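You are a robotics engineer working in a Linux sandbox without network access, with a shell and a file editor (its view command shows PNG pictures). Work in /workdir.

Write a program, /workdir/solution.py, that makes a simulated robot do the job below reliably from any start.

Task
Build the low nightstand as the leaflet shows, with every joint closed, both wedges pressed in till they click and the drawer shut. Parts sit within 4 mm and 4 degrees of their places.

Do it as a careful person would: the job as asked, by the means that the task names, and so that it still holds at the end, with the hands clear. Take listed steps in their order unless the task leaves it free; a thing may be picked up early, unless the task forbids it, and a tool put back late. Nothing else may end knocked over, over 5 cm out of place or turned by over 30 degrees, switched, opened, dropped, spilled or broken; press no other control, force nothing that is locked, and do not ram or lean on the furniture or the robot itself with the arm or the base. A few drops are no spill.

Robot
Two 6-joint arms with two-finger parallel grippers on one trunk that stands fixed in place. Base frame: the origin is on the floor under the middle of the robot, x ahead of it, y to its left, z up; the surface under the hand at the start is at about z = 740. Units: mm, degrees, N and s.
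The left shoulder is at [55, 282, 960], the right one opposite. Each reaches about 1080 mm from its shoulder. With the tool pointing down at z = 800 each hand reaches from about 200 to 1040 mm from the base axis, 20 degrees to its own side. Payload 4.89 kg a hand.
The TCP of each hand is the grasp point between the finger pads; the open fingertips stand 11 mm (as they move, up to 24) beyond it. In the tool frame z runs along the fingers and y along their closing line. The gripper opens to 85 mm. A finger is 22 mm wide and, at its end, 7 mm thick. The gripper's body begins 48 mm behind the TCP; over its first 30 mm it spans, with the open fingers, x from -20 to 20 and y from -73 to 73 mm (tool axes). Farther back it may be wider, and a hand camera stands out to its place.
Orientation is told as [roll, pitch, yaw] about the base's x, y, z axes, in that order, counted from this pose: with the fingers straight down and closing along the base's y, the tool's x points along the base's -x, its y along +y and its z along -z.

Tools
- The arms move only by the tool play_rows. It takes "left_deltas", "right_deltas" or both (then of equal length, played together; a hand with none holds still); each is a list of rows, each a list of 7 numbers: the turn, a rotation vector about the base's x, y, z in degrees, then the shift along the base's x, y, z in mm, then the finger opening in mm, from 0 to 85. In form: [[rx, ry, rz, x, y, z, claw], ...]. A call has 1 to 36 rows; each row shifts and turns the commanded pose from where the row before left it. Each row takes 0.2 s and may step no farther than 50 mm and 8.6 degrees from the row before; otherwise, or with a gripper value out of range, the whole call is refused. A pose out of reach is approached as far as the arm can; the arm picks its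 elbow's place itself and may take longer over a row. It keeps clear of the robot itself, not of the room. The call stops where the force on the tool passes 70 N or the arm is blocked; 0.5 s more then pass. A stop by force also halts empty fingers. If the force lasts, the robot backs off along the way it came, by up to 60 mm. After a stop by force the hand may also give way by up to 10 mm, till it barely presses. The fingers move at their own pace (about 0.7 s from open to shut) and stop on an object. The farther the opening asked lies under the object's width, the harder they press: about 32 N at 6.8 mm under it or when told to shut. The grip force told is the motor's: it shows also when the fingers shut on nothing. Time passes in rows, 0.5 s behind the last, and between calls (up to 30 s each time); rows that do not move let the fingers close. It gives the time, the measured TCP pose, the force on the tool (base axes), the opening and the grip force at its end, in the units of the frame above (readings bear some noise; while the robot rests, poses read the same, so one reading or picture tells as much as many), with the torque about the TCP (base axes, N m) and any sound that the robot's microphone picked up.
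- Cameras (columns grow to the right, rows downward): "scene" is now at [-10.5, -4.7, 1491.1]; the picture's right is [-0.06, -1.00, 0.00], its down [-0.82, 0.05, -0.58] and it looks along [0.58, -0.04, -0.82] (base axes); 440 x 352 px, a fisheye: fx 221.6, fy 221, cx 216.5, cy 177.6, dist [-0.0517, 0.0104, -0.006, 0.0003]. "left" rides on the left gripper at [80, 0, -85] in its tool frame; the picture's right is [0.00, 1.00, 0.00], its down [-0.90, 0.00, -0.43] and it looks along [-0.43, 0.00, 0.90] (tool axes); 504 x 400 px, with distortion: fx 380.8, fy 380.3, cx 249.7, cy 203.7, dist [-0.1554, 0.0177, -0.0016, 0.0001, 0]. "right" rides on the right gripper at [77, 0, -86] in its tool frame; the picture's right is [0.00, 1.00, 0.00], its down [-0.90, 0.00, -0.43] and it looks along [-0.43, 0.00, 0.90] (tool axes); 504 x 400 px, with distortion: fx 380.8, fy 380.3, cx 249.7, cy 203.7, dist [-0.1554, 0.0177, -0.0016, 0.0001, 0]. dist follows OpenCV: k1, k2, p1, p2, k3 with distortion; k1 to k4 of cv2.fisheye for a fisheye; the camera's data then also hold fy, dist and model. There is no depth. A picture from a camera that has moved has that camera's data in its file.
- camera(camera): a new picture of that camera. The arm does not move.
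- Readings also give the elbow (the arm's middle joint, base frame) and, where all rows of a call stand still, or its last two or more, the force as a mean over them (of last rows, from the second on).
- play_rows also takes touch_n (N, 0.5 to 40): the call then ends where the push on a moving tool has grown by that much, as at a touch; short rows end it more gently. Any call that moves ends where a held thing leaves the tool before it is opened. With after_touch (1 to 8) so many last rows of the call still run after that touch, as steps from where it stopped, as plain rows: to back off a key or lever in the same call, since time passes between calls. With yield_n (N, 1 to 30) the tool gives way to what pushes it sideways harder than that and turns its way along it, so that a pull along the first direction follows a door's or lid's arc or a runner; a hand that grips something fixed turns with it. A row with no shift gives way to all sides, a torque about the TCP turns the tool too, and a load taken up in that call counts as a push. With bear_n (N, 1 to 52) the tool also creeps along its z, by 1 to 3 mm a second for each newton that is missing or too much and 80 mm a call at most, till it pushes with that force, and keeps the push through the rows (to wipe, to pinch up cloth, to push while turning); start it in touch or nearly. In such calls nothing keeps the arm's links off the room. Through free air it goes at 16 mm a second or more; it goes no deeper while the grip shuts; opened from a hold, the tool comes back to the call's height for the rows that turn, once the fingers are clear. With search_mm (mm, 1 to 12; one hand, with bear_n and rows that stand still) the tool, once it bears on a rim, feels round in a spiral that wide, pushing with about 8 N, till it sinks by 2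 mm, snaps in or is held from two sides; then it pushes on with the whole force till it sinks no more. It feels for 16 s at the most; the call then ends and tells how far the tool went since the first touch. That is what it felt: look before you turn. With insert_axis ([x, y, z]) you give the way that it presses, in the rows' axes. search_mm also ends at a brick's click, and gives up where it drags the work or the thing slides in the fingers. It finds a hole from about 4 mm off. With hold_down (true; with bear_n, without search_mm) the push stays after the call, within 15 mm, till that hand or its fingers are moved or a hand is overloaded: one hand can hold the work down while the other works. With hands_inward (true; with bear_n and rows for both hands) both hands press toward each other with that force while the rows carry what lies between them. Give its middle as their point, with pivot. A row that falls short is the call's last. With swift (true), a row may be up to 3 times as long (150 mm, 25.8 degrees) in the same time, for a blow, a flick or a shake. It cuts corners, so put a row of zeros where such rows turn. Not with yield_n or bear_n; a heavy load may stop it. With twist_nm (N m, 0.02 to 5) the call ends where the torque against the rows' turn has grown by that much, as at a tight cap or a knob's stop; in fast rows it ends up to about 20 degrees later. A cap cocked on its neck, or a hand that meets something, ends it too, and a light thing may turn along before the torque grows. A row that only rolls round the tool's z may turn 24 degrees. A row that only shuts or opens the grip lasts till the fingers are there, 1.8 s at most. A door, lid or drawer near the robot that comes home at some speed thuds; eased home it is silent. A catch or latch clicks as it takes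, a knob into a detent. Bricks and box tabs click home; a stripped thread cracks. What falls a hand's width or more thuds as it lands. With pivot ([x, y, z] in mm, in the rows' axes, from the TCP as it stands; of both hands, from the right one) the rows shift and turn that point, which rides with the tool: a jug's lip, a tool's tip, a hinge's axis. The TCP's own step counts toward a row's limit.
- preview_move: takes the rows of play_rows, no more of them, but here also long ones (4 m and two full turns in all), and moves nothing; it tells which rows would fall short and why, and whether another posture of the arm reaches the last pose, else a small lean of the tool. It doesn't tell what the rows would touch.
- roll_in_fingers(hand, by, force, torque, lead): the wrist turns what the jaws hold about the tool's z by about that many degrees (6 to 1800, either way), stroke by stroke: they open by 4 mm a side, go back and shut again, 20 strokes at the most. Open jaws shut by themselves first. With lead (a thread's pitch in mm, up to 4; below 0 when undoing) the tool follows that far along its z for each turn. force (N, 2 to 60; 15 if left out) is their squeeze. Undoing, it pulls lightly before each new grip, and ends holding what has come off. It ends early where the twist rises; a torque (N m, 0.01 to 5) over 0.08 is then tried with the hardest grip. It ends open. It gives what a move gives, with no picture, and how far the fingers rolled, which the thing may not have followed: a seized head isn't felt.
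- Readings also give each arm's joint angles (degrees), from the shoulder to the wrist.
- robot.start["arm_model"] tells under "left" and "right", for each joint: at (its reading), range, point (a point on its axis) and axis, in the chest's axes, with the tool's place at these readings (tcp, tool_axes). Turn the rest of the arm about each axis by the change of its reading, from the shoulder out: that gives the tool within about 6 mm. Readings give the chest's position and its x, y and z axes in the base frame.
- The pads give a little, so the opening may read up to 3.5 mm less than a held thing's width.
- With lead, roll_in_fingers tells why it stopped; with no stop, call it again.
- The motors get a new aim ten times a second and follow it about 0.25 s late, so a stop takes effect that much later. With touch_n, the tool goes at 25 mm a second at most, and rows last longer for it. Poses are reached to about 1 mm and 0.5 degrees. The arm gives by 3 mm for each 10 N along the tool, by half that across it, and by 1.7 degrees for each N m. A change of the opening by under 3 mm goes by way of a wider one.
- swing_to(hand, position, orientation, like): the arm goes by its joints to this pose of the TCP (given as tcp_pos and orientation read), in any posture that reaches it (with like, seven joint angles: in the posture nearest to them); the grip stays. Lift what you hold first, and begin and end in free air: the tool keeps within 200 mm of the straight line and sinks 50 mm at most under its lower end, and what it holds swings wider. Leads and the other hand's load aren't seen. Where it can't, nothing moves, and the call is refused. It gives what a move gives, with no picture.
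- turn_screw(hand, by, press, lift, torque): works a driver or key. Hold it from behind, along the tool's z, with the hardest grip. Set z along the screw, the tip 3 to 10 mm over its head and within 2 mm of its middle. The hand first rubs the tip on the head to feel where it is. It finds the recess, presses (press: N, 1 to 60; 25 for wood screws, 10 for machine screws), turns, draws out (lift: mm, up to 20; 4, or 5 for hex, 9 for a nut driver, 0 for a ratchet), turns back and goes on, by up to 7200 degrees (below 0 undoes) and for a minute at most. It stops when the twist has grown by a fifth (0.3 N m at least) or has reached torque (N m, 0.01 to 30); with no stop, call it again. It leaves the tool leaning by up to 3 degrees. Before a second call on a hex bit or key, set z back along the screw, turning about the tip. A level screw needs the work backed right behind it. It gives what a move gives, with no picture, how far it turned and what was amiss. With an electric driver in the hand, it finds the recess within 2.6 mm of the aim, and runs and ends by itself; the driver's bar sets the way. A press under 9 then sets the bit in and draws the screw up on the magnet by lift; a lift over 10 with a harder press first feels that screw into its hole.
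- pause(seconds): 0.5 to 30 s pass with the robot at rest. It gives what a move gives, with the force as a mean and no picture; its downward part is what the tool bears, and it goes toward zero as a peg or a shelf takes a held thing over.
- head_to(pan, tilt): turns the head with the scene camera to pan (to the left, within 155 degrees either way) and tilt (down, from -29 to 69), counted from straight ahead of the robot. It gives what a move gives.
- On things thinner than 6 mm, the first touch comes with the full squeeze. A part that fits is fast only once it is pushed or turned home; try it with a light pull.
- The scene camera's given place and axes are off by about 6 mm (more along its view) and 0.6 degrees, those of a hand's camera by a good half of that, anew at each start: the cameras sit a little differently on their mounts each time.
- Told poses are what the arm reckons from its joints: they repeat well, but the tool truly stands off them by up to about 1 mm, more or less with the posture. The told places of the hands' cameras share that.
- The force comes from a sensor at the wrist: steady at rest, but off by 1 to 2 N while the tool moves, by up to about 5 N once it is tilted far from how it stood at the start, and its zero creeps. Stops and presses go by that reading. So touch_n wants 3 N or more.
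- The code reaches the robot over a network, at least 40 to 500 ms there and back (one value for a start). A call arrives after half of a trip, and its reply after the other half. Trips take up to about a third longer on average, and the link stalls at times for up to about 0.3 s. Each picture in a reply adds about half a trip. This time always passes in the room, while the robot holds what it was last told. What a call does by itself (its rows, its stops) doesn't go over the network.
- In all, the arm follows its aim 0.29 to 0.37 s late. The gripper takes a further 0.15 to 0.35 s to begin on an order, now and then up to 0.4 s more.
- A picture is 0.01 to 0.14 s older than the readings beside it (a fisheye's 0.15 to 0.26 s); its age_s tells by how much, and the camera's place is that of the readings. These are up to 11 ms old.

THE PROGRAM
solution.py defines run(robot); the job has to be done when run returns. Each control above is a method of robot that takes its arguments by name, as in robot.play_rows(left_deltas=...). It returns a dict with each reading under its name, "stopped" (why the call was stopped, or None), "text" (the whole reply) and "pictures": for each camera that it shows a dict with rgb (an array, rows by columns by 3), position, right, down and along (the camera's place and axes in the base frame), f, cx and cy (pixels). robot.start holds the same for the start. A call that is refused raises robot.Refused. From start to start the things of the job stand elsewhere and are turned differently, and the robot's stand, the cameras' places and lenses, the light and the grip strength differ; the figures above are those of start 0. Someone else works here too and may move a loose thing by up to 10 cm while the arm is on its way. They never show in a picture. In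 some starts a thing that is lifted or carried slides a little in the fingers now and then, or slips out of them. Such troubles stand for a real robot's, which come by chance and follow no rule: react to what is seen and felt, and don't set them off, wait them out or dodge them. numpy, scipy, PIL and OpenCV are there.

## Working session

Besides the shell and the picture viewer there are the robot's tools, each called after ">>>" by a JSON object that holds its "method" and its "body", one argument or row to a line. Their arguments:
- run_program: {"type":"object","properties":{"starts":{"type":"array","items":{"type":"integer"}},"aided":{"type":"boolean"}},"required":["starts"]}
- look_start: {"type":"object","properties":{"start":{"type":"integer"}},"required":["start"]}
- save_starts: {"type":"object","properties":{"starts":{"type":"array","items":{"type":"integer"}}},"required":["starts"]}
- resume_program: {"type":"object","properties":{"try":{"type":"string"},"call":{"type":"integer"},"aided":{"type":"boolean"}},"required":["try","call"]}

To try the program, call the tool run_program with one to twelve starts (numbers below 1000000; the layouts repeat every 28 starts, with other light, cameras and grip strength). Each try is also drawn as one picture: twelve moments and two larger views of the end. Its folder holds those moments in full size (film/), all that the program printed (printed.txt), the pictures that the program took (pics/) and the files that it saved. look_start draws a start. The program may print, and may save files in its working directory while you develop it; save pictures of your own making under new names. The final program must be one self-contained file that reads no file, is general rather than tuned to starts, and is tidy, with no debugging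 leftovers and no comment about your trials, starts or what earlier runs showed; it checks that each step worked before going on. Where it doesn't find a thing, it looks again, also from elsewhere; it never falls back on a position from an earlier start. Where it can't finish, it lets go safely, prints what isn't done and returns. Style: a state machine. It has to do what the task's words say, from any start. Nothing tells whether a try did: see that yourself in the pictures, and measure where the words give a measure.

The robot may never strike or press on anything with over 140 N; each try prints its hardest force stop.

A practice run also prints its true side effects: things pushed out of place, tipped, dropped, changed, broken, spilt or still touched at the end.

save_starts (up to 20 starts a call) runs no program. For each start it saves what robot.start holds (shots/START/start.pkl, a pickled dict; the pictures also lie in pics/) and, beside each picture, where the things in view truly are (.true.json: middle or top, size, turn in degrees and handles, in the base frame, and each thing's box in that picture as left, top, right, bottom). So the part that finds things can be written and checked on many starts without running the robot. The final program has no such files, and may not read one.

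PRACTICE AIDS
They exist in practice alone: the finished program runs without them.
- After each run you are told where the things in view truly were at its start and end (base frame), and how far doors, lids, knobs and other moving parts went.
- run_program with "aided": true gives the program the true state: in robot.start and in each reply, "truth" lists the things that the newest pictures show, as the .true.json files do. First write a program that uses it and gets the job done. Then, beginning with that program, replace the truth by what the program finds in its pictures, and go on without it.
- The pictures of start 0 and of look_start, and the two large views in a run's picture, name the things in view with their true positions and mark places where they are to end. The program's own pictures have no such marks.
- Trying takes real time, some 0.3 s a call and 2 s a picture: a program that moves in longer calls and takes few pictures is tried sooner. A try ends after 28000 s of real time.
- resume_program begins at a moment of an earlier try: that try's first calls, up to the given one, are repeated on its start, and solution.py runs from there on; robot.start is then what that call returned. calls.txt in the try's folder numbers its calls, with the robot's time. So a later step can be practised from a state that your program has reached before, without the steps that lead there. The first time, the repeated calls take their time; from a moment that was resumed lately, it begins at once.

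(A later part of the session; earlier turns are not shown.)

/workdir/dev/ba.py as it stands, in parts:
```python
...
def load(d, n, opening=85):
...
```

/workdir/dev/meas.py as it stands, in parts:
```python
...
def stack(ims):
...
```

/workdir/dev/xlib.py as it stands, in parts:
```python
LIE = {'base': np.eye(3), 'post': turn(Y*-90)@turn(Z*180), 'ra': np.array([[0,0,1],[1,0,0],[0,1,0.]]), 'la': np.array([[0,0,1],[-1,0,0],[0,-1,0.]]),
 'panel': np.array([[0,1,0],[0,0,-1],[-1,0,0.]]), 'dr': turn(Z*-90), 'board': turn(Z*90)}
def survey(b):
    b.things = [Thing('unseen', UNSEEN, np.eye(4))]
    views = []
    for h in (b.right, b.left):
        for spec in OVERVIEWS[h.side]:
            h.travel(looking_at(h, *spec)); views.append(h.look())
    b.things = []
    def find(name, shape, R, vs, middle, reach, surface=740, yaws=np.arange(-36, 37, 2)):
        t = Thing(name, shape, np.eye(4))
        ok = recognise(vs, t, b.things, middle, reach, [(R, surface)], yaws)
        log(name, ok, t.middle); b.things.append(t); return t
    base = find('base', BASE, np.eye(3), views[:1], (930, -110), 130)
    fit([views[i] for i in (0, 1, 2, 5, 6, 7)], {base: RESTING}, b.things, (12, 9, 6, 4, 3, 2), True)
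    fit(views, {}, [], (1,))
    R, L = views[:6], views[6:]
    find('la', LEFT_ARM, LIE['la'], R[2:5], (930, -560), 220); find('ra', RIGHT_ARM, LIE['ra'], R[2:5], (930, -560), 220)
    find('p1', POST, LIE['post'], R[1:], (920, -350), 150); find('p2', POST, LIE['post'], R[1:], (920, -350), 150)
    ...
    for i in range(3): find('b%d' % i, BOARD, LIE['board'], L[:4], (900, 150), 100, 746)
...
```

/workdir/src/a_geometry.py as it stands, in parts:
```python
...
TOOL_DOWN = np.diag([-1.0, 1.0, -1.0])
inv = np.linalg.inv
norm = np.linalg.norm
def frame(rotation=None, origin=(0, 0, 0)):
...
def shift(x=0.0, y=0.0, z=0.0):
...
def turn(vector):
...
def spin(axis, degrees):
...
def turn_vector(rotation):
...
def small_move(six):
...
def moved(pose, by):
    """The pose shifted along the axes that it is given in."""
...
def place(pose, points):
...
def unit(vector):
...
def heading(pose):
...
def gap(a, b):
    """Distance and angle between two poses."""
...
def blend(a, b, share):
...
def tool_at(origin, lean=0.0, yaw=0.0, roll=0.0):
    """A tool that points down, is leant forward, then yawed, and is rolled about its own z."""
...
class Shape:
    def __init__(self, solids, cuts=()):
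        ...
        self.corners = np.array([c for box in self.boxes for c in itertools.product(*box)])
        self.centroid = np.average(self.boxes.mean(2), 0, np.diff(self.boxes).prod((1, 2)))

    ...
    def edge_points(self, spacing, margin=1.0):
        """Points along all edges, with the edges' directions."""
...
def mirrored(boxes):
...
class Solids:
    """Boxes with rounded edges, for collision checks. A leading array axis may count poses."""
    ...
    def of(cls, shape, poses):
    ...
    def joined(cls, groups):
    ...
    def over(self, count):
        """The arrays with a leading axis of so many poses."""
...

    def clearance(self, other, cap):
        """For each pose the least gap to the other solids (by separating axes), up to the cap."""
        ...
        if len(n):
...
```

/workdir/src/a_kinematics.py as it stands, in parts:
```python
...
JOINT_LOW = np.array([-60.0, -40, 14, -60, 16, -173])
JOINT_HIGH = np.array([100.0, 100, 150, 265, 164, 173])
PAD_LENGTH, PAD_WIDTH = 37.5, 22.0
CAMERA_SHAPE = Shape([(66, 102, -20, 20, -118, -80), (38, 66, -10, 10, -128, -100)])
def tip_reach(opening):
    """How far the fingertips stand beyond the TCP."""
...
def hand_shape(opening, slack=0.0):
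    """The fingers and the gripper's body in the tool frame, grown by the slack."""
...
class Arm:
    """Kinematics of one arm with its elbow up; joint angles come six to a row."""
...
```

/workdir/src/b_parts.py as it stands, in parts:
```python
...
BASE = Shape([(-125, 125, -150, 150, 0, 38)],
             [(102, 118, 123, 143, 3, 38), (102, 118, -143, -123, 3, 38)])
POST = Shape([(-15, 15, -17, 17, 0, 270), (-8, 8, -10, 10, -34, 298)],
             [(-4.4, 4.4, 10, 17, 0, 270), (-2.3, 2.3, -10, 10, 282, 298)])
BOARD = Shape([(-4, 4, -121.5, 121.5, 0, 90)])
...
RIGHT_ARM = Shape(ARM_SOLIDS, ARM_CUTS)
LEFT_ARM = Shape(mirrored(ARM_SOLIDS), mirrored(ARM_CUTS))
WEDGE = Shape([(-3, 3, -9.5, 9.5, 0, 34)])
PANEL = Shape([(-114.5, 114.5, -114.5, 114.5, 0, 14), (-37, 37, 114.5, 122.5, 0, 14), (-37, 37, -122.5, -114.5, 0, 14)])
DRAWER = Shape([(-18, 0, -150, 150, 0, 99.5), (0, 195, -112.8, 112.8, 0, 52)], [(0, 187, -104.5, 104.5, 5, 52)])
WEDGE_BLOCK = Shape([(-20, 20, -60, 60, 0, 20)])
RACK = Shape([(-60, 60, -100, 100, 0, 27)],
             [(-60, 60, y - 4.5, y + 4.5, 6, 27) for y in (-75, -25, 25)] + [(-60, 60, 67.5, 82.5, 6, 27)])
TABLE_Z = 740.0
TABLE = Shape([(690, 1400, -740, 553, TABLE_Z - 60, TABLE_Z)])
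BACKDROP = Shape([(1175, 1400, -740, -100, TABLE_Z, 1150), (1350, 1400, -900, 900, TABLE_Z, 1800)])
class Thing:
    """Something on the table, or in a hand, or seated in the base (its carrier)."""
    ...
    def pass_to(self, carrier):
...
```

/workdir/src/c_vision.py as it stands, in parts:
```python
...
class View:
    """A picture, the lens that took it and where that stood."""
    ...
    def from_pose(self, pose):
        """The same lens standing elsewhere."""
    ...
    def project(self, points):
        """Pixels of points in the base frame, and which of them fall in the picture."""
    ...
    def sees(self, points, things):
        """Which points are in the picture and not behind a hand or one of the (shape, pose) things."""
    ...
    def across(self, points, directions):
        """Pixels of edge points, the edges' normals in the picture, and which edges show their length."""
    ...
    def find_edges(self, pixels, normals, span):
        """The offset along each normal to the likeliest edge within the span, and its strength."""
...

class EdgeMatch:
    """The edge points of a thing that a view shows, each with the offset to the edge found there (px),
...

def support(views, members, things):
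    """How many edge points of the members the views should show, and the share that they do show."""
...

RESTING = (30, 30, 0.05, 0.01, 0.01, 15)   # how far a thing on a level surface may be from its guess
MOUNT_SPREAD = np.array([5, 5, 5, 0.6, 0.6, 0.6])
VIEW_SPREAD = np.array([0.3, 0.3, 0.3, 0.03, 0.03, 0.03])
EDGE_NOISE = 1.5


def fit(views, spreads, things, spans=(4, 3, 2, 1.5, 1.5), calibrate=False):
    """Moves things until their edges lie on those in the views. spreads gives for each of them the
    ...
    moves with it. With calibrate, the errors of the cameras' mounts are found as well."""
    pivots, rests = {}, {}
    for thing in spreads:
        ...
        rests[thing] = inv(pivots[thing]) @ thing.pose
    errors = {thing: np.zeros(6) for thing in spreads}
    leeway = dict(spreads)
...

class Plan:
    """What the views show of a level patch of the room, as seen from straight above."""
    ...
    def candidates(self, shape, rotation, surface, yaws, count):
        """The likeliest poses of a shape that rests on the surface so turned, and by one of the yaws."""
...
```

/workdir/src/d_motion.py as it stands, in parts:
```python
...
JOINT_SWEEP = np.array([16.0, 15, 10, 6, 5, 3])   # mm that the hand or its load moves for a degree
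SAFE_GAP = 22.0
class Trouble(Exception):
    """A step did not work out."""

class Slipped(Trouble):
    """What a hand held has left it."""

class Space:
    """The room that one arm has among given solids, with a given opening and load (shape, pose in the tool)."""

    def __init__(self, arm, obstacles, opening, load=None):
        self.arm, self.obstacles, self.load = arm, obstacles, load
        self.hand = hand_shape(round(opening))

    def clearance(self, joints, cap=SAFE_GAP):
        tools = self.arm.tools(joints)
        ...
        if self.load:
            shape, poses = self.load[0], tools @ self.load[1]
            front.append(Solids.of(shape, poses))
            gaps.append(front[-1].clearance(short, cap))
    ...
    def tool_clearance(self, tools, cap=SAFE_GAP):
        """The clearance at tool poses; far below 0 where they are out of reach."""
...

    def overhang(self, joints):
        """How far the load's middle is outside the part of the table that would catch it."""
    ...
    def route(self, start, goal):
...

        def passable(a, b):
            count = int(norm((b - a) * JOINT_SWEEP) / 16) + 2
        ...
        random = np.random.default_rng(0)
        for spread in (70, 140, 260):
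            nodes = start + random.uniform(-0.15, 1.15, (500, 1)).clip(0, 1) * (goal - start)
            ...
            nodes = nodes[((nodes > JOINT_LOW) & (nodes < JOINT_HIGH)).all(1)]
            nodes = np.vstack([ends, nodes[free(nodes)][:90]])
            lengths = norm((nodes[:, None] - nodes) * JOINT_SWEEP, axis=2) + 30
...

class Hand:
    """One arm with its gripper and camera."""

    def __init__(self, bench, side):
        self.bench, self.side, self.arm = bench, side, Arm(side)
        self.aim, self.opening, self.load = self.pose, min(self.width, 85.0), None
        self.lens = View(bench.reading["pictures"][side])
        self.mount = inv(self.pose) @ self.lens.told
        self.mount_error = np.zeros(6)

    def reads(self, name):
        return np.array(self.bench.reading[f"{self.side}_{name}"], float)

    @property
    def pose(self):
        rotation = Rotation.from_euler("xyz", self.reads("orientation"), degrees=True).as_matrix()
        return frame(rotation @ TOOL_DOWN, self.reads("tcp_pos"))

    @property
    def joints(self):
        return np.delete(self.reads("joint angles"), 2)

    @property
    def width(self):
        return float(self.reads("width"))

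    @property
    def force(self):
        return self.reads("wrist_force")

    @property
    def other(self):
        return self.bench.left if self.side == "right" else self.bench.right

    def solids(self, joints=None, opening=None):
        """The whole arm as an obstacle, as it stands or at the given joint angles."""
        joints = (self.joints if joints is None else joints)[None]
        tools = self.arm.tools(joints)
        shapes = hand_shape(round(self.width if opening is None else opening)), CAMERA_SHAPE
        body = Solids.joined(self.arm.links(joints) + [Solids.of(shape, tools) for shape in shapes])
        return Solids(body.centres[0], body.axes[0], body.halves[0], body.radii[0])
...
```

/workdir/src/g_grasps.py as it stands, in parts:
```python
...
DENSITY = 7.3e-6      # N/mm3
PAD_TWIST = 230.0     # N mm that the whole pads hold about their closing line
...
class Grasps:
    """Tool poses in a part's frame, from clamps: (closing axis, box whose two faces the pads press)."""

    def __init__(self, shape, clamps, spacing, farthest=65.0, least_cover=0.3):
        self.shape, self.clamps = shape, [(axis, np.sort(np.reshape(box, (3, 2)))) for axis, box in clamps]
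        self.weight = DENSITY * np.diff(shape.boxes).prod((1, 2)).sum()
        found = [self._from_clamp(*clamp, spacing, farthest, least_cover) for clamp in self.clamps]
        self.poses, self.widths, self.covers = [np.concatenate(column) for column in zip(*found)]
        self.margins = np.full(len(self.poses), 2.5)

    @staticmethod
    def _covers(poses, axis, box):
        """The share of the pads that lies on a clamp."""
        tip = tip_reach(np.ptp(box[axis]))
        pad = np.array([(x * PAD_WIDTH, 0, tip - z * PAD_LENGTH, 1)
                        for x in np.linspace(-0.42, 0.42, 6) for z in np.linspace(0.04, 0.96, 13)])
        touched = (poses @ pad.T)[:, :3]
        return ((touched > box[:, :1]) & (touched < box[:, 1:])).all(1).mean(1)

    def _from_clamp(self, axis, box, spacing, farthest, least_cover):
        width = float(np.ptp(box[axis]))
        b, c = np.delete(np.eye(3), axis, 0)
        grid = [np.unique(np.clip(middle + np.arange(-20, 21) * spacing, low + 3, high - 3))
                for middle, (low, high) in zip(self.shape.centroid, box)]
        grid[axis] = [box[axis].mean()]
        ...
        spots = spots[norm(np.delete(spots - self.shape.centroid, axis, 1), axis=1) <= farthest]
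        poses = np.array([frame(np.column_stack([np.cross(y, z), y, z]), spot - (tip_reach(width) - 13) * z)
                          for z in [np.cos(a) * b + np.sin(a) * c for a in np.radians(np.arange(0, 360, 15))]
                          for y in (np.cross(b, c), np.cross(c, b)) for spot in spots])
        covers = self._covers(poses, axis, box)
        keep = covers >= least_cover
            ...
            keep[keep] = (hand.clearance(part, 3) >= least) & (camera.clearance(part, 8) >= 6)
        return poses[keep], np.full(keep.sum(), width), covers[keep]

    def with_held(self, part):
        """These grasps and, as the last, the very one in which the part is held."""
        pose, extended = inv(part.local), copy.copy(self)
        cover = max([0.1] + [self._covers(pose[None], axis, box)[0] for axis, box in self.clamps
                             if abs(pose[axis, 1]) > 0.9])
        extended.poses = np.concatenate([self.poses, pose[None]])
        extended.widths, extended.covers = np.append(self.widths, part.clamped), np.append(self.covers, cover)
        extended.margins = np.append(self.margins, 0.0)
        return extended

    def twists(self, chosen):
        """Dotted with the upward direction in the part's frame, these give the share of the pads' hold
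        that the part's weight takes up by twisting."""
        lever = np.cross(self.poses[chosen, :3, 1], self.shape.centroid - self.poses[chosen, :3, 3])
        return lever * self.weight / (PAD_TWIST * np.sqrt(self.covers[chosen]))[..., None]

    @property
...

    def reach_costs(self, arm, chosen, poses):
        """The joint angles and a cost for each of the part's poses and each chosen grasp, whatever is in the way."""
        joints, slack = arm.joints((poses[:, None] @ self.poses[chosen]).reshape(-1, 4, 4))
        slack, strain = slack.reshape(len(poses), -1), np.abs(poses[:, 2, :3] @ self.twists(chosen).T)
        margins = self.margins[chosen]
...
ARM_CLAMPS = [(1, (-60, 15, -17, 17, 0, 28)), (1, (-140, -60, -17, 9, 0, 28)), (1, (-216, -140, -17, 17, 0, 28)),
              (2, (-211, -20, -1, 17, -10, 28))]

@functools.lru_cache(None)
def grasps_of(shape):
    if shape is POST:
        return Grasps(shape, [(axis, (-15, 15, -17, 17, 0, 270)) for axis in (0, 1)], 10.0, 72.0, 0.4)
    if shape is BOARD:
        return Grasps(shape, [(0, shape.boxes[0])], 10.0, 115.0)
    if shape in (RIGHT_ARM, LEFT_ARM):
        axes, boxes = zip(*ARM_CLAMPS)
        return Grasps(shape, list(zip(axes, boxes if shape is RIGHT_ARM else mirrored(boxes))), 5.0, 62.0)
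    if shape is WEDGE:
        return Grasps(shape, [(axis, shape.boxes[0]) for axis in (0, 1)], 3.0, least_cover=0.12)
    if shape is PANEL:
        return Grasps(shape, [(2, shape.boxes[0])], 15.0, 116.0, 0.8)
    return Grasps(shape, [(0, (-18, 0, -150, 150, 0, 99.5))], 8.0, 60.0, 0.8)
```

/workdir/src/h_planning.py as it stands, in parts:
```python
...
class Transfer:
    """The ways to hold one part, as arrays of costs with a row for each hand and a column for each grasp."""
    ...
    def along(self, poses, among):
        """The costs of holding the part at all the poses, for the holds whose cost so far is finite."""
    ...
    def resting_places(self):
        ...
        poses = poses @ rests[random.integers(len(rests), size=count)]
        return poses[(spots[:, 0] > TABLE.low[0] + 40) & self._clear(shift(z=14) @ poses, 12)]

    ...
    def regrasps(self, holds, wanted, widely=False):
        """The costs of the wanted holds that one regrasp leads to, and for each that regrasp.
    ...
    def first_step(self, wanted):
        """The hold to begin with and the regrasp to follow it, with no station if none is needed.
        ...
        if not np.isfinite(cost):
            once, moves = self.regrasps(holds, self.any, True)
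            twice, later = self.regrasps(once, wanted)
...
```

```bash
cd /workdir; mkdir -p bak; cp -r src bak/src_0; python - <<'E'
def sub(path, old, new):
    s=open(path).read(); assert s.count(old)==1,(path,old,s.count(old)); open(path,'w').write(s.replace(old,new))
def between(path, a, b, new):
    s=open(path).read(); i=s.index(a); j=s.index(b,i) if b else len(s); open(path,'w').write(s[:i]+new+s[j:])
# ---- grasps
sub('src/g_grasps.py','(tip_reach(width) - 13) * z','(tip_reach(width) - 9) * z')
between('src/g_grasps.py','    def __init__(self, shape, clamps','    def _from_clamp','''    def __init__(self, shape, clamps, spacing, farthest=65.0, least_cover=0.3):
        self.shape, self.clamps = shape, [(axis, np.sort(np.reshape(box, (3, 2)))) for axis, box in clamps]
        found = [self._from_clamp(*clamp, spacing, farthest, least_cover) for clamp in self.clamps]
        self.poses, self.widths, self.covers, self.twists = [np.concatenate(column) for column in zip(*found)]
        self.margins = np.full(len(self.poses), 2.5)

    def _contacts(self, poses, axis, box):
        """The share of the pads that lies on a clamp, and a vector that, dotted with the upward direction
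        in the part's frame, gives the share of their hold that the part's weight takes up by twisting."""
        tip = tip_reach(np.ptp(box[axis]))
        pad = np.array([(x * PAD_WIDTH, 0, tip - z * PAD_LENGTH, 1)
                        for x in np.linspace(-0.42, 0.42, 6) for z in np.linspace(0.04, 0.96, 13)])
        points = (poses @ pad.T)[:, :3]
        touching = ((points > box[:, :1]) & (points < box[:, 1:])).all(1, keepdims=True) + 1e-6
        covers, centres = touching.mean((1, 2)), (points * touching).sum(2) / touching.sum(2)
        moments = np.cross(poses[:, :3, 1], self.shape.centroid - centres) * DENSITY * self.shape.volume
        return covers, moments / (PAD_TWIST * np.sqrt(np.maximum(covers, 0.1)))[:, None]

''')
sub('src/g_grasps.py','''        grid = [np.unique(np.clip(middle + np.arange(-20, 21) * spacing, low + 3, high - 3))
                for middle, (low, high) in zip(self.shape.centroid, box)]''','''        grid = [np.unique(np.clip(middle + np.arange(-20, 21) * step, low + 3, high - 3))
                for middle, step, (low, high) in zip(self.shape.centroid, spacing, box)]''')
sub('src/g_grasps.py','covers = self._covers(poses, axis, box)','covers, twists = self._contacts(poses, axis, box)')
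sub('src/g_grasps.py','width), covers[keep]','width), covers[keep], twists[keep]')
between('src/g_grasps.py','    def with_held','    def reach_costs','''    def with_held(self, part):
        """These grasps and, as the last, the very one in which the part is held."""
        pose, extended = inv(part.local)[None], copy.copy(self)
        contacts = [self._contacts(pose, axis, box) for axis, box in self.clamps if abs(pose[0, axis, 1]) > 0.7]
        covers, twists = max(contacts, key=lambda contact: contact[0][0])
        for name, last in zip(("poses", "widths", "covers", "twists", "margins"),
                              (pose, [part.clamped], covers, twists, [0.0])):
            setattr(extended, name, np.concatenate([getattr(self, name), last]))
        return extended

    @property
    def flaws(self):
        """The cost that each grasp has wherever it is used."""
        return 2 * (1 - self.covers) + np.minimum(norm(self.twists, axis=1), 1) ** 2

''')
sub('src/g_grasps.py','self.twists(chosen).T','self.twists[chosen].T')
between('src/g_grasps.py','@functools.lru_cache(None)\ndef grasps_of',None,'''@functools.lru_cache(None)
def grasps_of(shape):
    if shape is POST:
        return Grasps(shape, [(axis, (-15, 15, -17, 17, 0, 270)) for axis in (0, 1)], (6, 7, 12), 75, 0.4)
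    if shape is BOARD:
        return Grasps(shape, [(0, shape.boxes[0])], (1, 12, 9), 115)
    if shape in (RIGHT_ARM, LEFT_ARM):
        axes, boxes = zip(*ARM_CLAMPS)
        return Grasps(shape, list(zip(axes, boxes if shape is RIGHT_ARM else mirrored(boxes))), (6, 3, 3), 62)
    if shape is WEDGE:
        return Grasps(shape, [(axis, shape.boxes[0]) for axis in (0, 1)], (9, 6, 3), least_cover=0.12)
    if shape is PANEL:
        return Grasps(shape, [(2, shape.boxes[0])], (10, 15, 1), 116, 0.8)
    return Grasps(shape, [(0, (-18, 0, -150, 150, 0, 99.5))], (1, 8, 6), 60, 0.8)
''')
sub('src/a_geometry.py','''        self.centroid = np.average(self.boxes.mean(2), 0, np.diff(self.boxes).prod((1, 2)))''','''        volumes = np.diff(self.boxes).prod((1, 2))
        self.volume, self.centroid = volumes.sum(), np.average(self.boxes.mean(2), 0, volumes)''')
sub('src/h_planning.py','''            once, moves = self.regrasps(holds, self.any, True)''','''            some = np.random.default_rng(5).random(self.any.shape) < 700 / self.any.shape[1]
            once, moves = self.regrasps(holds, np.where(some, 0, np.inf), True)''')
sub('src/h_planning.py','poses[(spots[:, 0] > TABLE.low[0] + 40) & self._clear','poses[(spots[:, 0] > TABLE.low[0] + 40) & self._clear')
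# ---- vision
between('src/c_vision.py','class EdgeMatch:','def support(','''class Outline:
    """The edge points of a thing that a view should show, with their pixels, the edges' normals there,
    and how far each edge moves along its normal for a shift of the point (px/mm)."""

    def __init__(self, view, thing, things):
        pose, shape = thing.pose, thing.shape
        scale = max(shape.distance(place(inv(pose), view.pose[None, :3, 3]))[0], 110) / view.focal[0]
        local, directions = shape.edge_points(6 * scale, 2 * scale)
        points = place(pose, local)
        pixels, normals, lengthwise = view.across(points, directions @ pose[:3, :3].T)
        keep = view.sees(points, [(t.shape, t.pose) for t in {thing, *things}]) & lengthwise
        self.points, self.pixels, self.normals = points[keep], pixels[keep], normals[keep]
        self.slopes = np.stack([((view.project(self.points + 0.1 * axis)[0] - self.pixels) * self.normals).sum(1)
                                for axis in np.eye(3)], 1) * 10

    def slopes_in(self, pivot):
        """How far the edges move for a small move of the thing, given in the pivot's frame."""
        turning = np.cross(self.points - pivot[:3, 3], self.slopes) * np.radians(1)
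        return np.hstack([self.slopes @ pivot[:3, :3], turning @ pivot[:3, :3]])


class EdgeMatch(Outline):
    """An outline with, for each point, the offset to the edge found near it (px) and a weight."""

    def __init__(self, view, thing, things, span):
        super().__init__(view, thing, things)
        self.offsets = self.weights = np.zeros(0)
        if len(self.points):
            self.offsets, strength = view.find_edges(self.pixels, self.normals, span)
            self.weights = (np.clip((strength - 0.008) / 0.04, 0, 1)
                            * np.clip(1 - (self.offsets / max(1.2 * span, 1.5)) ** 2, 0, 1) ** 2)


''')
between('src/c_vision.py','RESTING = ','def fit(','''RESTING = (30, 30, 0.05, 0.01, 0.01, 15)   # how far a thing on a level surface may be from its guess,
SETTLED = (3, 3, 0.05, 0.01, 0.01, 1.5)    # one that has been seen there before,
SEATED = (1.5, 1.5, 1, 0.6, 0.6, 1)        # one in its joint,
HELD = (4, 1, 4, 0.5, 5, 0.5)              # and one between the pads, in the tool's axes
MOUNT_SPREAD = np.array([5, 5, 5, 0.6, 0.6, 0.6])
VIEW_SPREAD = np.array([0.3, 0.3, 0.3, 0.03, 0.03, 0.03])
EDGE_NOISE = 1.5


def pivot_of(thing):
    """The frame that a thing's leeway is given in."""
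    if isinstance(thing.carrier, Hand):
        return thing.carrier.pose @ shift(z=10)
    return frame(None, thing.middle)


def doubt(views, thing, spread, things, points):
    """How uncertain the views would leave the points (base frame) of a thing, in mm."""
    pivot, normal = pivot_of(thing), np.diag(1.0 / np.square(spread))
    for view in views:
        slopes = Outline(view, thing, things).slopes_in(pivot)
        normal = normal + slopes.T @ slopes * 0.5 / EDGE_NOISE ** 2
    levers = place(inv(pivot), points)
    moves = np.concatenate([np.broadcast_to(np.eye(3), (len(levers), 3, 3)),
                            np.radians(np.cross(np.eye(3), levers[:, None]))], 1)
    return float(np.sqrt(np.einsum("nia,ij,nja->n", moves, inv(normal), moves).mean()))


''')
between('src/c_vision.py','    pivots, rests = {}, {}','    errors = {thing','''    pivots = {thing: pivot_of(thing) for thing in spreads}
    rests = {thing: inv(pivots[thing]) @ thing.pose for thing in spreads}
''')
sub('src/c_vision.py','''class Plan:''','''def refit(views, thing, spread, things, guesses):
    """Fits a thing from where it should be and, if it does not show well there, from each of the guessed
    small moves. Gives the count and the share of the edge points shown."""
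    before, pivot, best = thing.pose, pivot_of(thing), None
    for guess in [np.zeros(6), *guesses]:
        thing.pose = pivot @ small_move(guess) @ inv(pivot) @ before
        fit(views, {thing: spread}, things, (6, 4, 3, 2, 1.5))
        count, share = support(views, [thing], things)
        score = count * (share - 0.4)
        if best is None or score > best[0] + 0.05 * abs(best[0]) + 1:
            best = score, thing.pose, count, share
        if share > WELL_SHOWN and not np.any(guess):
            break
    thing.pose = best[1]
    return best[2:]


class Plan:''')
sub('src/c_vision.py','EDGE_NOISE = 1.5\n','''EDGE_NOISE = 1.5
SHOWN, WELL_SHOWN = 0.55, 0.75   # shares of a thing's edges that the pictures show if it is where it is thought to be
''')
# ---- motion
between('src/d_motion.py','class Space:','    def clearance(','''class Space:
    """The room that one arm has among given solids, with a given opening and perhaps a part in its hand."""

    def __init__(self, arm, obstacles, opening, load=None):
        self.arm, self.obstacles, self.load = arm, obstacles, load
        self.hand = hand_shape(round(opening))

''')
sub('src/d_motion.py','shape, poses = self.load[0], tools @ self.load[1]\n            front.append(Solids.of(shape, poses))','front.append(Solids.of(self.load.shape, tools @ self.load.local))')
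between('src/d_motion.py','    def overhang(','        def passable','''    def burdens(self, joints):
        """How far the load's middle is outside the part of the table that would catch it (mm),
        and what share of the pads' hold its weight takes up."""
        if not self.load:
            return np.zeros((len(joints), 2))
        poses = self.arm.tools(joints) @ self.load.local
        middles = (poses @ np.append(self.load.shape.centroid, 1))[:, :2]
        return np.column_stack([np.maximum(TABLE.low[:2] + 80 - middles, middles - TABLE.high[:2] + 80).max(1).clip(0),
                                np.abs(poses[:, 2, :3] @ self.twist).clip(0.45)])

    @functools.cached_property
    def twist(self):
        return grasps_of(self.load.shape).with_held(self.load).twists[-1]

    def _waypoints(self, start, goal, spread, random):
        """Random joint angles near the straight ways through joint space and through the room."""
        shares = random.uniform(-0.15, 1.15, (350, 1)).clip(0, 1)
        scatter = random.normal(0, 0.6, (350, 6)) * spread * random.uniform(0.3, 1, (350, 1))
        rises = random.uniform(0, spread, 350)
        nodes = start + shares * (goal - start) + scatter / JOINT_SWEEP
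        nodes[:, 1] -= rises / 9
        ends = self.arm.tools(np.array([start, goal]))
        tools = [moved(blend(*ends, share[0]), by[:3] + rise * Z) for share, by, rise in zip(shares[:200], scatter, rises)]
        nodes = random.permutation(np.vstack([nodes, self.arm.joints(np.array(tools))[0]]))
        return nodes[((nodes > JOINT_LOW) & (nodes < JOINT_HIGH)).all(1)]

    def route(self, start, goal):
        """Corners of a free way through joint space, or None: the shortest way through a random roadmap."""
        ends = np.array([start, goal])
        end_gaps, burdens = self.clearance(ends), self.burdens(ends).max(0) + (25, 0.15)

        def free(joints):
            away = norm((joints[:, None] - ends) * JOINT_SWEEP, axis=2)
            needed = (end_gaps - 1.5 + 0.06 * away).min(1).clip(None, SAFE_GAP - 2)
            return (self.clearance(joints) >= needed) & (self.burdens(joints) <= burdens).all(1)

''')
between('src/d_motion.py','        for spread in (70, 140, 260):','            nodes = np.vstack([ends','''        for spread in (70, 140, 260, 200):
            nodes = self._waypoints(start, goal, spread, random)
''')
between('src/d_motion.py','class Hand:',None,'''class Hand:
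    """One arm with its gripper and camera."""

    def __init__(self, bench, side):
        self.bench, self.side, self.arm, self.load = bench, side, Arm(side), None
        self.read(bench.robot.start)
        self.opening = min(self.width, 85.0)
        self.lens = View(bench.robot.start["pictures"][side])
        self.mount, self.mount_error = inv(self.pose) @ self.lens.told, np.zeros(6)
        self.home = tool_at((500, 380, 1130) if side == "left" else (480, -600, 1130))

    def read(self, reply):
        position, angles, joints, width, force = [np.array(reply[f"{self.side}_{name}"], float) for name in (
            "tcp_pos", "orientation", "joint angles", "width", "wrist_force")]
        self.pose = frame(Rotation.from_euler("xyz", angles, degrees=True).as_matrix() @ TOOL_DOWN, position)
        self.joints, self.width, self.force = np.delete(joints, 2), float(width), force

    @property
    def other(self):
        return self.bench.left if self.side == "right" else self.bench.right

    def solids(self, joints=None, opening=None):
        """The whole arm as an obstacle, as it stands or at the given joint angles."""
        joints = (self.joints if joints is None else joints)[None]
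        tools = self.arm.tools(joints)
        shapes = hand_shape(round(self.width if opening is None else opening)), CAMERA_SHAPE
        body = Solids.joined(self.arm.links(joints) + [Solids.of(shape, tools) for shape in shapes])
        return Solids(body.centres[0], body.axes[0], body.halves[0], body.radii[0])

    def screens(self, tool=None):
        """The hand, and the arm as it stands, as (shape, pose) things that hide others."""
        screens = [(hand_shape(round(self.width), 2.0), self.pose if tool is None else tool)]
        if tool is None:
            links = Solids.joined(self.arm.links(self.joints[None]))
            screens += [(CAMERA_SHAPE, self.pose)] + [
                (Shape([np.outer(half + radius, (-1, 1))]), frame(axes, centre))
                for centre, axes, half, radius in zip(*[column[0, 2:] for column in links.over(1)])]
        return screens

    def space(self, opening=None, without=()):
        obstacles = Solids.joined([self.bench.solids([self.load, *without]), self.other.solids()])
        return Space(self.arm, obstacles, self.width if opening is None else opening, self.load)

    def play(self, poses, opening=None, **options):
        """Plays a row for each pose; tells why it was stopped, if it was."""
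        if opening is not None:
            self.opening = float(np.clip(opening, 0, 85))
        rows = [[*map(float, turn_vector(b[:3, :3] @ a[:3, :3].T)), *map(float, b[:3, 3] - a[:3, 3]), self.opening]
                for a, b in zip([self.pose, *poses], poses)]
        for first in range(0, len(rows), 36):
            stopped = self.bench.call("play_rows", **{self.side + "_deltas": rows[first:first + 36]}, **options)["stopped"]
            if self.load and self.width < max(self.load.held_width - 3.5, self.load.held_width / 2):
                raise Slipped(f"the {self.load.name} slipped out of the {self.side} hand")
            if stopped:
                return stopped
        return None

    def line(self, target, step=12.0, opening=None, **options):
        """A straight move of so many mm a row."""
        distance, angle = gap(self.pose, target)
        count = max(1, int(np.ceil(max(distance / step, angle / min(8, step / 3)))))
        return self.play([blend(self.pose, target, (i + 1) / count) for i in range(count)], opening, **options)

    def glide(self, target, step=12.0, opening=None, **options):
        """A straight move that is to meet nothing."""
        stopped = self.line(target, step, opening, **options)
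        if stopped:
            raise Trouble(f"the {self.side} hand was stopped: {stopped}")

    def grip(self, opening):
        self.play([self.pose], opening)

    def travel(self, target, opening=None):
        """Goes to a pose by a free way, slowly where things are near."""
        goal, slack = self.arm.joints(target[None])
        if slack[0] < -1.5:
            raise Trouble(f"a pose is out of the {self.side} hand's reach")
        space = self.space(max(self.width, opening or 0))
        corners = space.route(self.arm.joints(self.pose[None])[0][0], goal[0])
        if corners is None:
            raise Trouble(f"the {self.side} hand has no free way")
        poses = []
        for a, b in zip(corners, corners[1:]):
            joints = np.linspace(a, b, int(norm((b - a) * JOINT_SWEEP) / 4) + 2)
            tools = self.arm.tools(joints)
            shifts = norm(np.diff(tools[:, :3, 3], axis=0), axis=1)
            turns = norm(turn_vector(tools[1:, :3, :3] @ tools[:-1, :3, :3].swapaxes(1, 2)), axis=1)
            pace = np.interp(space.clearance(joints[1:], 50), [5, 50], [0.3, 1]) * (0.75 if self.load else 1)
            rows = np.append(0, np.cumsum(np.maximum(shifts / 46, turns / 8) / pace))
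            count = int(np.ceil(rows[-1])) + 1
            marks = np.linspace(0, rows[-1], count + 1)[1:]
            if count > 2:
                marks = np.interp(np.arange(1, count + 1), [0, 1, count - 1, count], [0, 0.5, rows[-1] - 0.5, rows[-1]])
            poses += list(self.arm.tools(a + np.interp(marks, rows, np.linspace(0, 1, len(rows)))[:, None] * (b - a)))
        stopped = self.play(poses[:-1] + [target], opening)
        if stopped or gap(self.pose, target)[0] > 8:
            raise Trouble(f"the {self.side} hand did not get where it should: {stopped}")

    def park(self):
        if gap(self.pose, self.home)[0] > 20:
            self.travel(self.home)

    def tool_for(self, pose):
        """The tool pose that brings the load to this pose."""
        return pose @ inv(self.load.local)

    def view_from(self, tool):
        """What the camera would have in view with the tool at this pose."""
        view = self.lens.from_pose(tool @ self.mount @ small_move(self.mount_error))
        view.screens = self.screens(tool) + self.other.screens()
        return view

    def look(self):
        view = View(self.bench.call("camera", camera=self.side)["pictures"][self.side], self)
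        self.pose = view.told @ inv(self.mount)
        view.screens = self.screens(self.pose) + self.other.screens()
        return view
''')
E
cat > src/e_bench.py <<'E'


class Bench:
    """The robot's hands and what is known of the things before them."""

    def __init__(self, robot):
        self.robot = robot
        self.left, self.right = self.hands = Hand(self, "left"), Hand(self, "right")
        self.furniture = [Thing("table", TABLE, np.eye(4)), Thing("backdrop", BACKDROP, np.eye(4))]
        self.things, self.base = [], None

    def call(self, control, **arguments):
        try:
            reply = getattr(self.robot, control)(**arguments)
        except self.robot.Refused as refusal:
            raise Trouble(f"{control} was refused: {refusal}") from refusal
        if "left_tcp_pos" in reply:
            for hand in self.hands:
                hand.read(reply)
        return reply

    def solids(self, without=()):
        return Solids.joined([Solids.of(thing.shape, thing.pose)
                              for thing in self.furniture + self.things if thing not in without])

    def loose(self, shape=None):
        """The parts that are not yet built in."""
        return [thing for thing in self.things if thing.shape not in (BASE, RACK, WEDGE_BLOCK)
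                and thing.carrier is not self.base and shape in (None, thing.shape)]
E
python - <<'E'
exec(open('/workdir/dev/env.py').read())
import json
j=json.load(open('/workdir/start0/pics/000_right.json')); print(j)
j=json.load(open('/workdir/runs/011_start0/pics/069_right.json')); print(j)
s=pickle.load(open('/workdir/shots/0/start.pkl','rb')); print({k:v for k,v in s['pictures']['right'].items() if k!='rgb'})
E
```

```text
{'position': [612.3, -325.8, 1095.2], 'right': [-0.0017, 1.0, -0.0016], 'down': [0.902, 0.0022, 0.4317], 'along': [0.4317, -0.0007, -0.902], 'f': 380.8, 'cx': 249.7, 'cy': 203.7, 'fy': 380.3, 'dist': [-0.1554, 0.0177, -0.0016, 0.0001, 0], 'model': 'radial', 'age_s': 0.033}
{'position': [946.4, -247.4, 843.5], 'right': [-0.0673, 0.9977, -0.0034], 'down': [0.1727, 0.015, 0.9849], 'along': [0.9827, 0.0657, -0.1734], 'f': 380.8, 'cx': 249.7, 'cy': 203.7, 'fy': 380.3, 'dist': [-0.1554, 0.0177, -0.0016, 0.0001, 0], 'model': 'radial', 'age_s': 0.04}
{'position': array([ 612.3, -325.8, 1095.2]), 'right': array([-0.,  1., -0.]), 'down': array([0.9 , 0.  , 0.43]), 'along': array([ 0.43, -0.  , -0.9 ]), 'f': 380.8, 'cx': 249.7, 'cy': 203.7, 'fy': 380.3, 'dist': array([-0.16,  0.02, -0.  ,  0.  ,  0.  ]), 'model': 'radial', 'age_s': 0.033}
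```

```bash
cd /workdir; cat > src/f_finding.py <<'E'


# ---------------------------------------------------------------------------
# Finding the parts
# ---------------------------------------------------------------------------
OVERVIEWS = {   # where the hand cameras look: target, distance, elevation, azimuth
    "left": [((850, -60, 760), 360, 45, -20), ((880, 50, 770), 430, 55, -65), ((900, 150, 790), 430, 65, -10),
             ((900, 200, 800), 420, 40, -20), ((880, 380, 780), 400, 55, 65), ((920, 400, 780), 450, 65, 0)],
    "right": [((940, -110, 760), 450, 62, 15), ((900, -200, 760), 380, 55, 70), ((920, -350, 760), 430, 70, 0),
              ((920, -560, 760), 450, 68, 0), ((900, -480, 760), 380, 55, -70), ((920, -380, 760), 360, 35, -10)]}
UNSEEN = Shape([(700, 1200, -740, 553, TABLE_Z, 850), (770, 1030, 130, 370, TABLE_Z, 985)])
MIDDLE_ZONE, RIGHT_ZONE, LEFT_ZONE = ((880, -100), 190), ((930, -470), 240), ((910, 270), 240)
KIT = [   # name, shape, how it is laid out, how high above the table, and where it is looked for first
    ("wedge block", WEDGE_BLOCK, np.eye(3), 0, MIDDLE_ZONE),
    ("left side arm", LEFT_ARM, turn(Y * 90) @ turn(Z * -90) @ turn(X * 0), 0, RIGHT_ZONE),
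    ("right side arm", RIGHT_ARM, turn(Y * 90) @ turn(Z * 90), 0, RIGHT_ZONE),
    *[("post", POST, turn(Y * -90) @ turn(Z * 180), 0, RIGHT_ZONE)] * 2,
    ("top panel", PANEL, turn(X * 90) @ turn(Z * -90), 6, LEFT_ZONE),
    ("drawer", DRAWER, turn(Z * -90), 0, LEFT_ZONE),
    *[("back board", BOARD, turn(Z * 90), 6, LEFT_ZONE)] * 3,
    ("rack", RACK, np.eye(3), 0, LEFT_ZONE)]
WEDGE_SLOTS = shift(0, 30, 8), shift(0, -30, 8)
SOME_YAWS, ALL_YAWS = np.arange(-40, 41, 2), np.arange(0, 360, 3)
NUDGES = [np.array([x, y, 0, 0, 0, 0]) for x in (-6, 0, 6) for y in (-6, 0, 6) if x or y]
SLIDES = [np.array([x, 0, z, 0, angle, 0]) for x in (-7, 0, 7) for z in (-7, 0, 7) for angle in (-10, -4, 0, 4, 10)]


class Lost(Trouble):
    """A thing is not where it was thought to be."""

    def __init__(self, thing):
        super().__init__(f"the {thing.name} is not where it was")
        self.thing = thing


def looking_at(hand, target, distance, elevation, azimuth):
    """The tool pose from which the hand's camera looks at the target."""
    tool = tool_at((0, 0, 0), 64.5 - elevation, azimuth)
    camera = tool @ hand.mount
    return moved(tool, np.array(target) - distance * camera[:3, 2] - camera[:3, 3])


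def vantages(hand, target, distances, elevations=(12, 32, 52, 72)):
    """Free tool poses from which the hand's camera looks at the target."""
    outward = np.degrees(np.arctan2(*(target - hand.arm.shoulder * hand.arm.mirror)[1::-1]))
    tools = np.array([looking_at(hand, target, distance, elevation, outward + azimuth)
                      for distance in distances for elevation in elevations for azimuth in range(-90, 91, 30)])
    return tools[hand.space().tool_clearance(tools) >= SAFE_GAP]


def look_for_best(hands, spreads, points, taken=(), distances=(210, 300, 420)):
    """Moves one of the hands to where its camera adds most to what the views taken tell about these
    points of the things, and gives its view from there."""
    things, choices = hands[0].bench.things, []
    for hand in hands:
        for tool in vantages(hand, np.mean(points, 0), distances):
            views = [*taken, hand.view_from(tool)]
            left_open = norm([doubt(views, thing, spread, things, points) for thing, spread in spreads.items()])
            choices.append((left_open + 0.0002 * gap(tool, hand.pose)[0], hand, tool))
    for _, hand, tool in sorted(choices, key=lambda choice: choice[0])[:3]:
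        try:
            hand.travel(tool)
        except NoWay:
            continue
        return hand.look()
    raise Trouble("there is no place to look from")


def confirm(views, thing, spread, least_count=12):
    """Fits a thing to the views, which must show it."""
    before, held = thing.pose, isinstance(thing.carrier, Hand)
    count, share = refit(views, thing, spread, views[0].hand.bench.things, SLIDES if held else NUDGES)
    if share < SHOWN or count < least_count:
        thing.pose = before
        raise Lost(thing)


def recognise(views, thing, others, zone, rests, yaws, spread=RESTING):
    """Searches the views for a thing that lies within the zone (middle, reach) in one of the ways (rotation,
    height of the surface). Gives it the best pose found, and tells whether that shows well enough."""
    shape, (middle, reach) = thing.shape, zone
    grid = np.array([(middle[0] + x * reach, middle[1] + y * reach, TABLE_Z) for x in (-0.7, 0, 0.7) for y in (-0.7, 0, 0.7)])
    views = [view for view in views if view.sees(grid, []).sum() > 2]
    if not views:
        return False
    plan = Plan(views, middle, reach + norm(shape.high - shape.low) / 2 + 4, others)
    best, before = (0.0, None), thing.pose
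    for rotation, surface in rests:
        for _, pose in plan.candidates(shape, rotation, surface, yaws, 4):
            thing.pose = pose
            fit(views, {thing: spread}, others + [thing], (5, 3, 2, 1.5))
            count, share = support(views, [thing], others + [thing])
            if share > SHOWN and count * (share - 0.45) > best[0] and not intrudes(thing, others):
                best = count * (share - 0.45), thing.pose
    thing.pose = before if best[1] is None else best[1]
    return best[1] is not None


def intrudes(thing, others):
    """Whether a thing would reach into another."""
    return any(Solids.of(thing.shape, thing.pose).clearance(Solids.of(other.shape, other.pose), 1)[0] < -3
               for other in others)


def overview(bench):
    views = []
    for hand in bench.hands:
        for aim in OVERVIEWS[hand.side]:
            try:
                hand.travel(looking_at(hand, *aim), 85)
            except NoWay:
                continue
            views.append(hand.look())
        hand.park()
    return views


def survey(bench):
    """Looks over the table, finds the kit on it, and learns from the base how the cameras sit."""
    bench.things = [Thing("unseen things", UNSEEN, np.eye(4))]
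    views = overview(bench)
    bench.base = base = Thing("base", BASE, np.eye(4))
    views.sort(key=lambda view: norm(view.project(np.array([*MIDDLE_ZONE[0], TABLE_Z]))[0] - view.centre))
    if not any(recognise([view], base, [], MIDDLE_ZONE, [(np.eye(3), TABLE_Z)], SOME_YAWS) for view in views[:4]):
        raise Trouble("the base is not to be seen")
    things = [base]
    fit([view for view in views if view.sees(base.middle[None], [])[0]], {base: RESTING}, things, (12, 9, 6, 4, 3, 2), True)
    fit(views, {}, [], (1,))
    for name, shape, rotation, height, zone in KIT:
        thing = Thing(name, shape, np.eye(4))
        if not (recognise(views, thing, things, zone, [(rotation, TABLE_Z + height)], SOME_YAWS)
                or recognise_anywhere(views, thing, things)):
            raise Trouble(f"a {name} is not to be seen")
        things.append(thing)
    things += [Thing("wedge", WEDGE, things[1].pose @ slot) for slot in WEDGE_SLOTS]
    fit(views, dict.fromkeys(things, RESTING), things, calibrate=True)
    bench.things = things


def ways_to_lie(thing, others, zone):
    """The (rotation, surface) ways in which a thing may lie within the zone."""
    surfaces = [TABLE_Z] + [TABLE_Z + BASE.high[2] for other in others if other.shape is BASE
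                            and norm(other.middle[:2] - zone[0]) < zone[1] + 150]
    return [(rotation, surface) for rotation, _ in thing.shape.rests for surface in surfaces]


def recognise_anywhere(views, thing, others):
    zones = [((x, y), 170) for x in (850, 1100) for y in range(-580, 500, 330)]
    return any(recognise(views, thing, others, zone, ways_to_lie(thing, others, zone), ALL_YAWS) for zone in zones)
E
cat > src/i_handling.py <<'E'


# ---------------------------------------------------------------------------
# Picking up, putting down and passing on
# ---------------------------------------------------------------------------
def roomy_opening(hand, tool, width, without=()):
    """The widest of a few openings with which the fingers can go to the tool pose or leave it."""
    tools = [tool @ shift(z=-back) for back in (0, 15, 30)]
    for spare in (26, 16):
        obstacles = hand.bench.solids(without)
        if Space(hand.arm, obstacles, width + spare).tool_clearance(tools, 5).min() >= 3:
            return width + spare
    return width + FINGER_GAP


def take(hand, part, grasp, width, spread=SETTLED):
    """Closes the hand on a part, after a last look at it."""
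    opening = roomy_opening(hand, part.pose @ grasp, width)
    hand.travel(part.pose @ grasp @ shift(z=-BACK_OFF), opening)
    confirm([hand.look()], part, spread)
    tool = part.pose @ grasp
    if gap(hand.pose, tool @ shift(z=-BACK_OFF))[0] > 3:
        hand.glide(tool @ shift(z=-BACK_OFF), 8)
    hand.glide(tool, 8, touch_n=12)
    hand.grip(0)
    if not width - 4 < hand.width < width + 2.5:
        raise Trouble(f"the {hand.side} hand did not get hold of the {part.name}")
    part.clamped, part.held_width = width, hand.width


def attach(hand, part):
    """Notes that a part goes with the hand from now on; the pads have squared it up between them."""
    part.pass_to(hand)
    axis = part.local[:3, np.abs(part.local[1, :3]).argmax()]
    part.local = frame(turn(np.degrees(np.cross(axis * np.sign(axis[1]), Y)))) @ part.local
    hand.load = part


def pick_up(hand, part, grasp, width):
    take(hand, part, grasp, width)
    attach(hand, part)
    hand.glide(moved(hand.pose, LIFT * Z), 8)
    check_hold(hand)


def check_hold(hand):
    """Looks how the part sits between the pads."""
    view = hand.look()
    confirm([view], hand.load, HELD, 0)
    return view


def let_go(hand, carrier=None):
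    """Opens the hand and draws it back from the part."""
    part = hand.load
    part.pass_to(carrier)
    hand.load = None
    withdraw(hand, part.clamped)


def withdraw(hand, width):
    hand.grip(roomy_opening(hand, hand.pose, width))
    hand.glide(hand.pose @ shift(z=-BACK_OFF), 12)


def set_down(hand, pose):
    part = hand.load
    hand.travel(hand.tool_for(moved(pose, LIFT * Z)))
    check_hold(hand)
    hand.glide(hand.tool_for(moved(pose, 12 * Z)), 8)
    if not hand.line(hand.tool_for(moved(pose, -8 * Z)), 3, touch_n=4):
        raise Trouble(f"the {part.name} met no surface")
    part.pose = pose
    let_go(hand)
    confirm([hand.look()], part, SETTLED)


def hand_over(giver, pose, grasp, width):
    part, taker = giver.load, giver.other
    giver.travel(giver.tool_for(pose))
    check_hold(giver)
    given = part.clamped
    take(taker, part, grasp, width, (4, 2, 4, 1, 3, 1))
    giver.load = None
    attach(taker, part)
    withdraw(giver, given)
    giver.park()
    check_hold(taker)
E
cat > src/j_joints.py <<'E'


# ---------------------------------------------------------------------------
# The joints, in the base's frame
# ---------------------------------------------------------------------------
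class Joint:
    """The place of one part in the nightstand, and the way of putting it there."""
    shape = None
    turns = [np.eye(4)]   # the turns that leave the part the same
    way = ()              # shifts from the seat: where the hand lets go, places it passes, where it starts
    entry = ()            # the shift at which the part is about to meet its mates
    tips = ()             # the points of the part that have to find their way in

    def __init__(self, bench, name, seat, mates=()):
        self.bench, self.name, self.seat, self.mates, self.part = bench, name, seat, mates, None

    def preference(self, grasps):
        """Costs of grasps that do not suit the joint."""
        return 0.0

    def guides(self):
        """The things that the part goes into, with their leeway."""
        return {mate.part: SEATED for mate in self.mates} or {self.bench.base: SETTLED}

    def aim(self, by=(0, 0, 0)):
        """The seat so shifted, where the mates as last seen put it."""
        base = self.bench.base.pose
        tips = place(self.seat, self.tips)
        errors = [mate.part.local @ inv(mate.seat) for mate in self.mates] or [np.eye(4)]
        nearest = [tips[norm(tips[:, :2] - mate.seat[:2, 3], axis=1).argmin()] for mate in self.mates]
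        if len(errors) == 1:
            middle, found, yaw = tips.mean(0), place(errors[0], tips.mean(0)), heading(errors[0])
        else:
            ends = np.array([place(error, tip) for error, tip in zip(errors, nearest)])
            middle, found = np.mean(nearest, 0), ends.mean(0)
            yaw = np.degrees(np.cross(unit(nearest[1] - nearest[0]), unit(ends[1] - ends[0]))[2])
        return base @ shift(*found) @ spin(Z, yaw) @ shift(*(by - middle)) @ self.seat

    def costs(self, transfer, among):
        """For each of the part's turns, the costs of making the joint with each hold."""
        among = among + self.preference(transfer.grasps)
        return np.array([among + transfer.along([self.aim(by) @ same for by in self.way], among) for same in self.turns])

    def error(self, part):
        """How far the part's tips are from their seat, in the base's axes."""
        off = place(part.pose, self.tips) - place(self.aim(), self.tips)
        return off @ self.bench.base.pose[:3, :3]

    def measure(self, hand, views=()):
        """Finds the held part and its mates, with the other hand's camera too if need be."""
        part, things = hand.load, self.bench.things
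        views, spreads = [*views, check_hold(hand)], {part: HELD, **self.guides()}
        tips = place(part.pose, self.tips)
        if len(views) == 1 and max(doubt(views, thing, spread, things, tips) for thing, spread in spreads.items()) > 0.5:
            views.append(look_for_best([hand.other], spreads, tips, views))
        for thing, spread in spreads.items():
            confirm(views, thing, spread)
        fit(views, spreads, things, (2, 1.5, 1.5))

    def make(self, hand):
        part = hand.load
        hand.travel(hand.tool_for(self.aim(self.way[-1])))
        self.measure(hand)
        hand.glide(hand.tool_for(self.aim(self.entry)), 5)
        self.insert(hand, part)
        let_go(hand, self.bench.base)
        self.part = part
        self.finish(hand)

    def insert(self, hand, part):
        """Lowers the part till it bears, and feels for the opening if that is too soon."""
        hand.line(moved(hand.pose, -(self.entry[2] + 4) * Z), 4, touch_n=4)
        for _ in range(3):
            if self.error(part)[:, 2].mean() < 1.5:
                return
            hand.play([hand.pose] * 3, bear_n=15, search_mm=3, insert_axis=[0, 0, -1])
        raise Trouble(f"the {self.name} does not go home")

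    def finish(self, hand):
        pass


class PostJoint(Joint):
    shape, way, entry, tips = POST, [(0, 0, 0), (0, 0, 48)], (0, 0, 38), [(0, 0, -34)]

    def preference(self, grasps):
        heights, upward = grasps.poses[:, 2, 3], grasps.poses[:, 2, 2]
        return np.where((heights < 140) & (upward < 0.05), np.maximum(heights - 80, 0) / 60, np.inf)


def leaflet(bench):
    """The joints in the order in which they are to be made."""
    right = PostJoint(bench, "right post", shift(110, -133, 38))
    left = PostJoint(bench, "left post", shift(110, 133, 38) @ spin(Z, 180))
    return [right, left]
E
cat > src/z_machine.py <<'E'


# ---------------------------------------------------------------------------
# The state machine
# ---------------------------------------------------------------------------
State = enum.Enum("State", "SURVEY CHOOSE PLAN PICK_UP SET_DOWN HAND_OVER JOIN RECOVER END")


class Builder:
    """Each state has a method of its name, which does its work and gives the next state."""

    def __init__(self, robot):
        self.bench = Bench(robot)
        self.joints = leaflet(self.bench)
        self.state, self.joint, self.part, self.step, self.grasps, self.trouble = State.SURVEY, *[None] * 5

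    def advance(self):
        try:
            self.state = getattr(self, self.state.name.lower())()
        except Trouble as trouble:
            print(f"{self.state.name}: {trouble}")
            self.state, self.trouble = State.RECOVER, trouble

    def survey(self):
        survey(self.bench)
        return State.CHOOSE

    def choose(self):
        self.joint = next((joint for joint in self.joints if not joint.part), None)
        if self.joint is None:
            return State.END
        self.part = min(self.bench.loose(self.joint.shape), key=lambda part: abs(part.middle[1]))
        return State.PLAN

    def plan(self):
        transfer = Transfer(self.bench, self.part)
        costs = self.joint.costs(transfer, transfer.any)
        self.grasps, self.step = transfer.grasps, transfer.first_step(costs.min(0))
        if self.step is None:
            raise Trouble(f"there is no way to get the {self.part.name} to its place")
        if not transfer.held:
            return State.PICK_UP
        if self.step.station is None:
            self.part.local = self.part.local @ inv(self.joint.turns[costs[:, self.step.hold[0], -1].argmin()])
            return State.JOIN
        return State.SET_DOWN if self.step.taken is None else State.HAND_OVER

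    def pick_up(self):
        side, grasp = self.step.hold
        hand = self.bench.hands[side]
        hand.other.park()
        pick_up(hand, self.part, self.grasps.poses[grasp], self.grasps.widths[grasp])
        return State.PLAN

    def set_down(self):
        set_down(self.part.carrier, self.step.station)
        return State.PLAN

    def hand_over(self):
        grasp = self.step.taken
        hand_over(self.part.carrier, self.step.station, self.grasps.poses[grasp], self.grasps.widths[grasp])
        return State.PLAN

    def join(self):
        self.joint.make(self.part.carrier)
        return State.CHOOSE

    def recover(self):
        return State.END


def run(robot):
    builder = Builder(robot)
    while builder.state is not State.END:
        builder.advance()
E
python - <<'E'
def sub(path, old, new):
    s=open(path).read(); assert s.count(old)==1,(path,old,s.count(old)); open(path,'w').write(s.replace(old,new))
sub('/workdir/src/d_motion.py','class Slipped(Trouble):','class NoWay(Trouble):\n    """A pose cannot be got to; nothing has moved."""\n\n\nclass Slipped(Trouble):')
sub('/workdir/src/d_motion.py','raise Trouble(f"a pose is out','raise NoWay(f"a pose is out')
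sub('/workdir/src/d_motion.py','raise Trouble(f"the {self.side} hand has no free way")','raise NoWay(f"the {self.side} hand has no free way")')
exec(open('/workdir/dev/env.py').read())
exec(open('/workdir/dev/xlib.py').read().split('def survey')[0])
for k in KIT: print(k[0], [n for n,R in LIE.items() if np.allclose(R,k[2])])
E
```

```text
wedge block ['base']
left side arm ['la']
right side arm ['ra']
post ['post']
post ['post']
top panel ['panel']
drawer ['dr']
back board ['board']
back board ['board']
back board ['board']
rack ['base']
```

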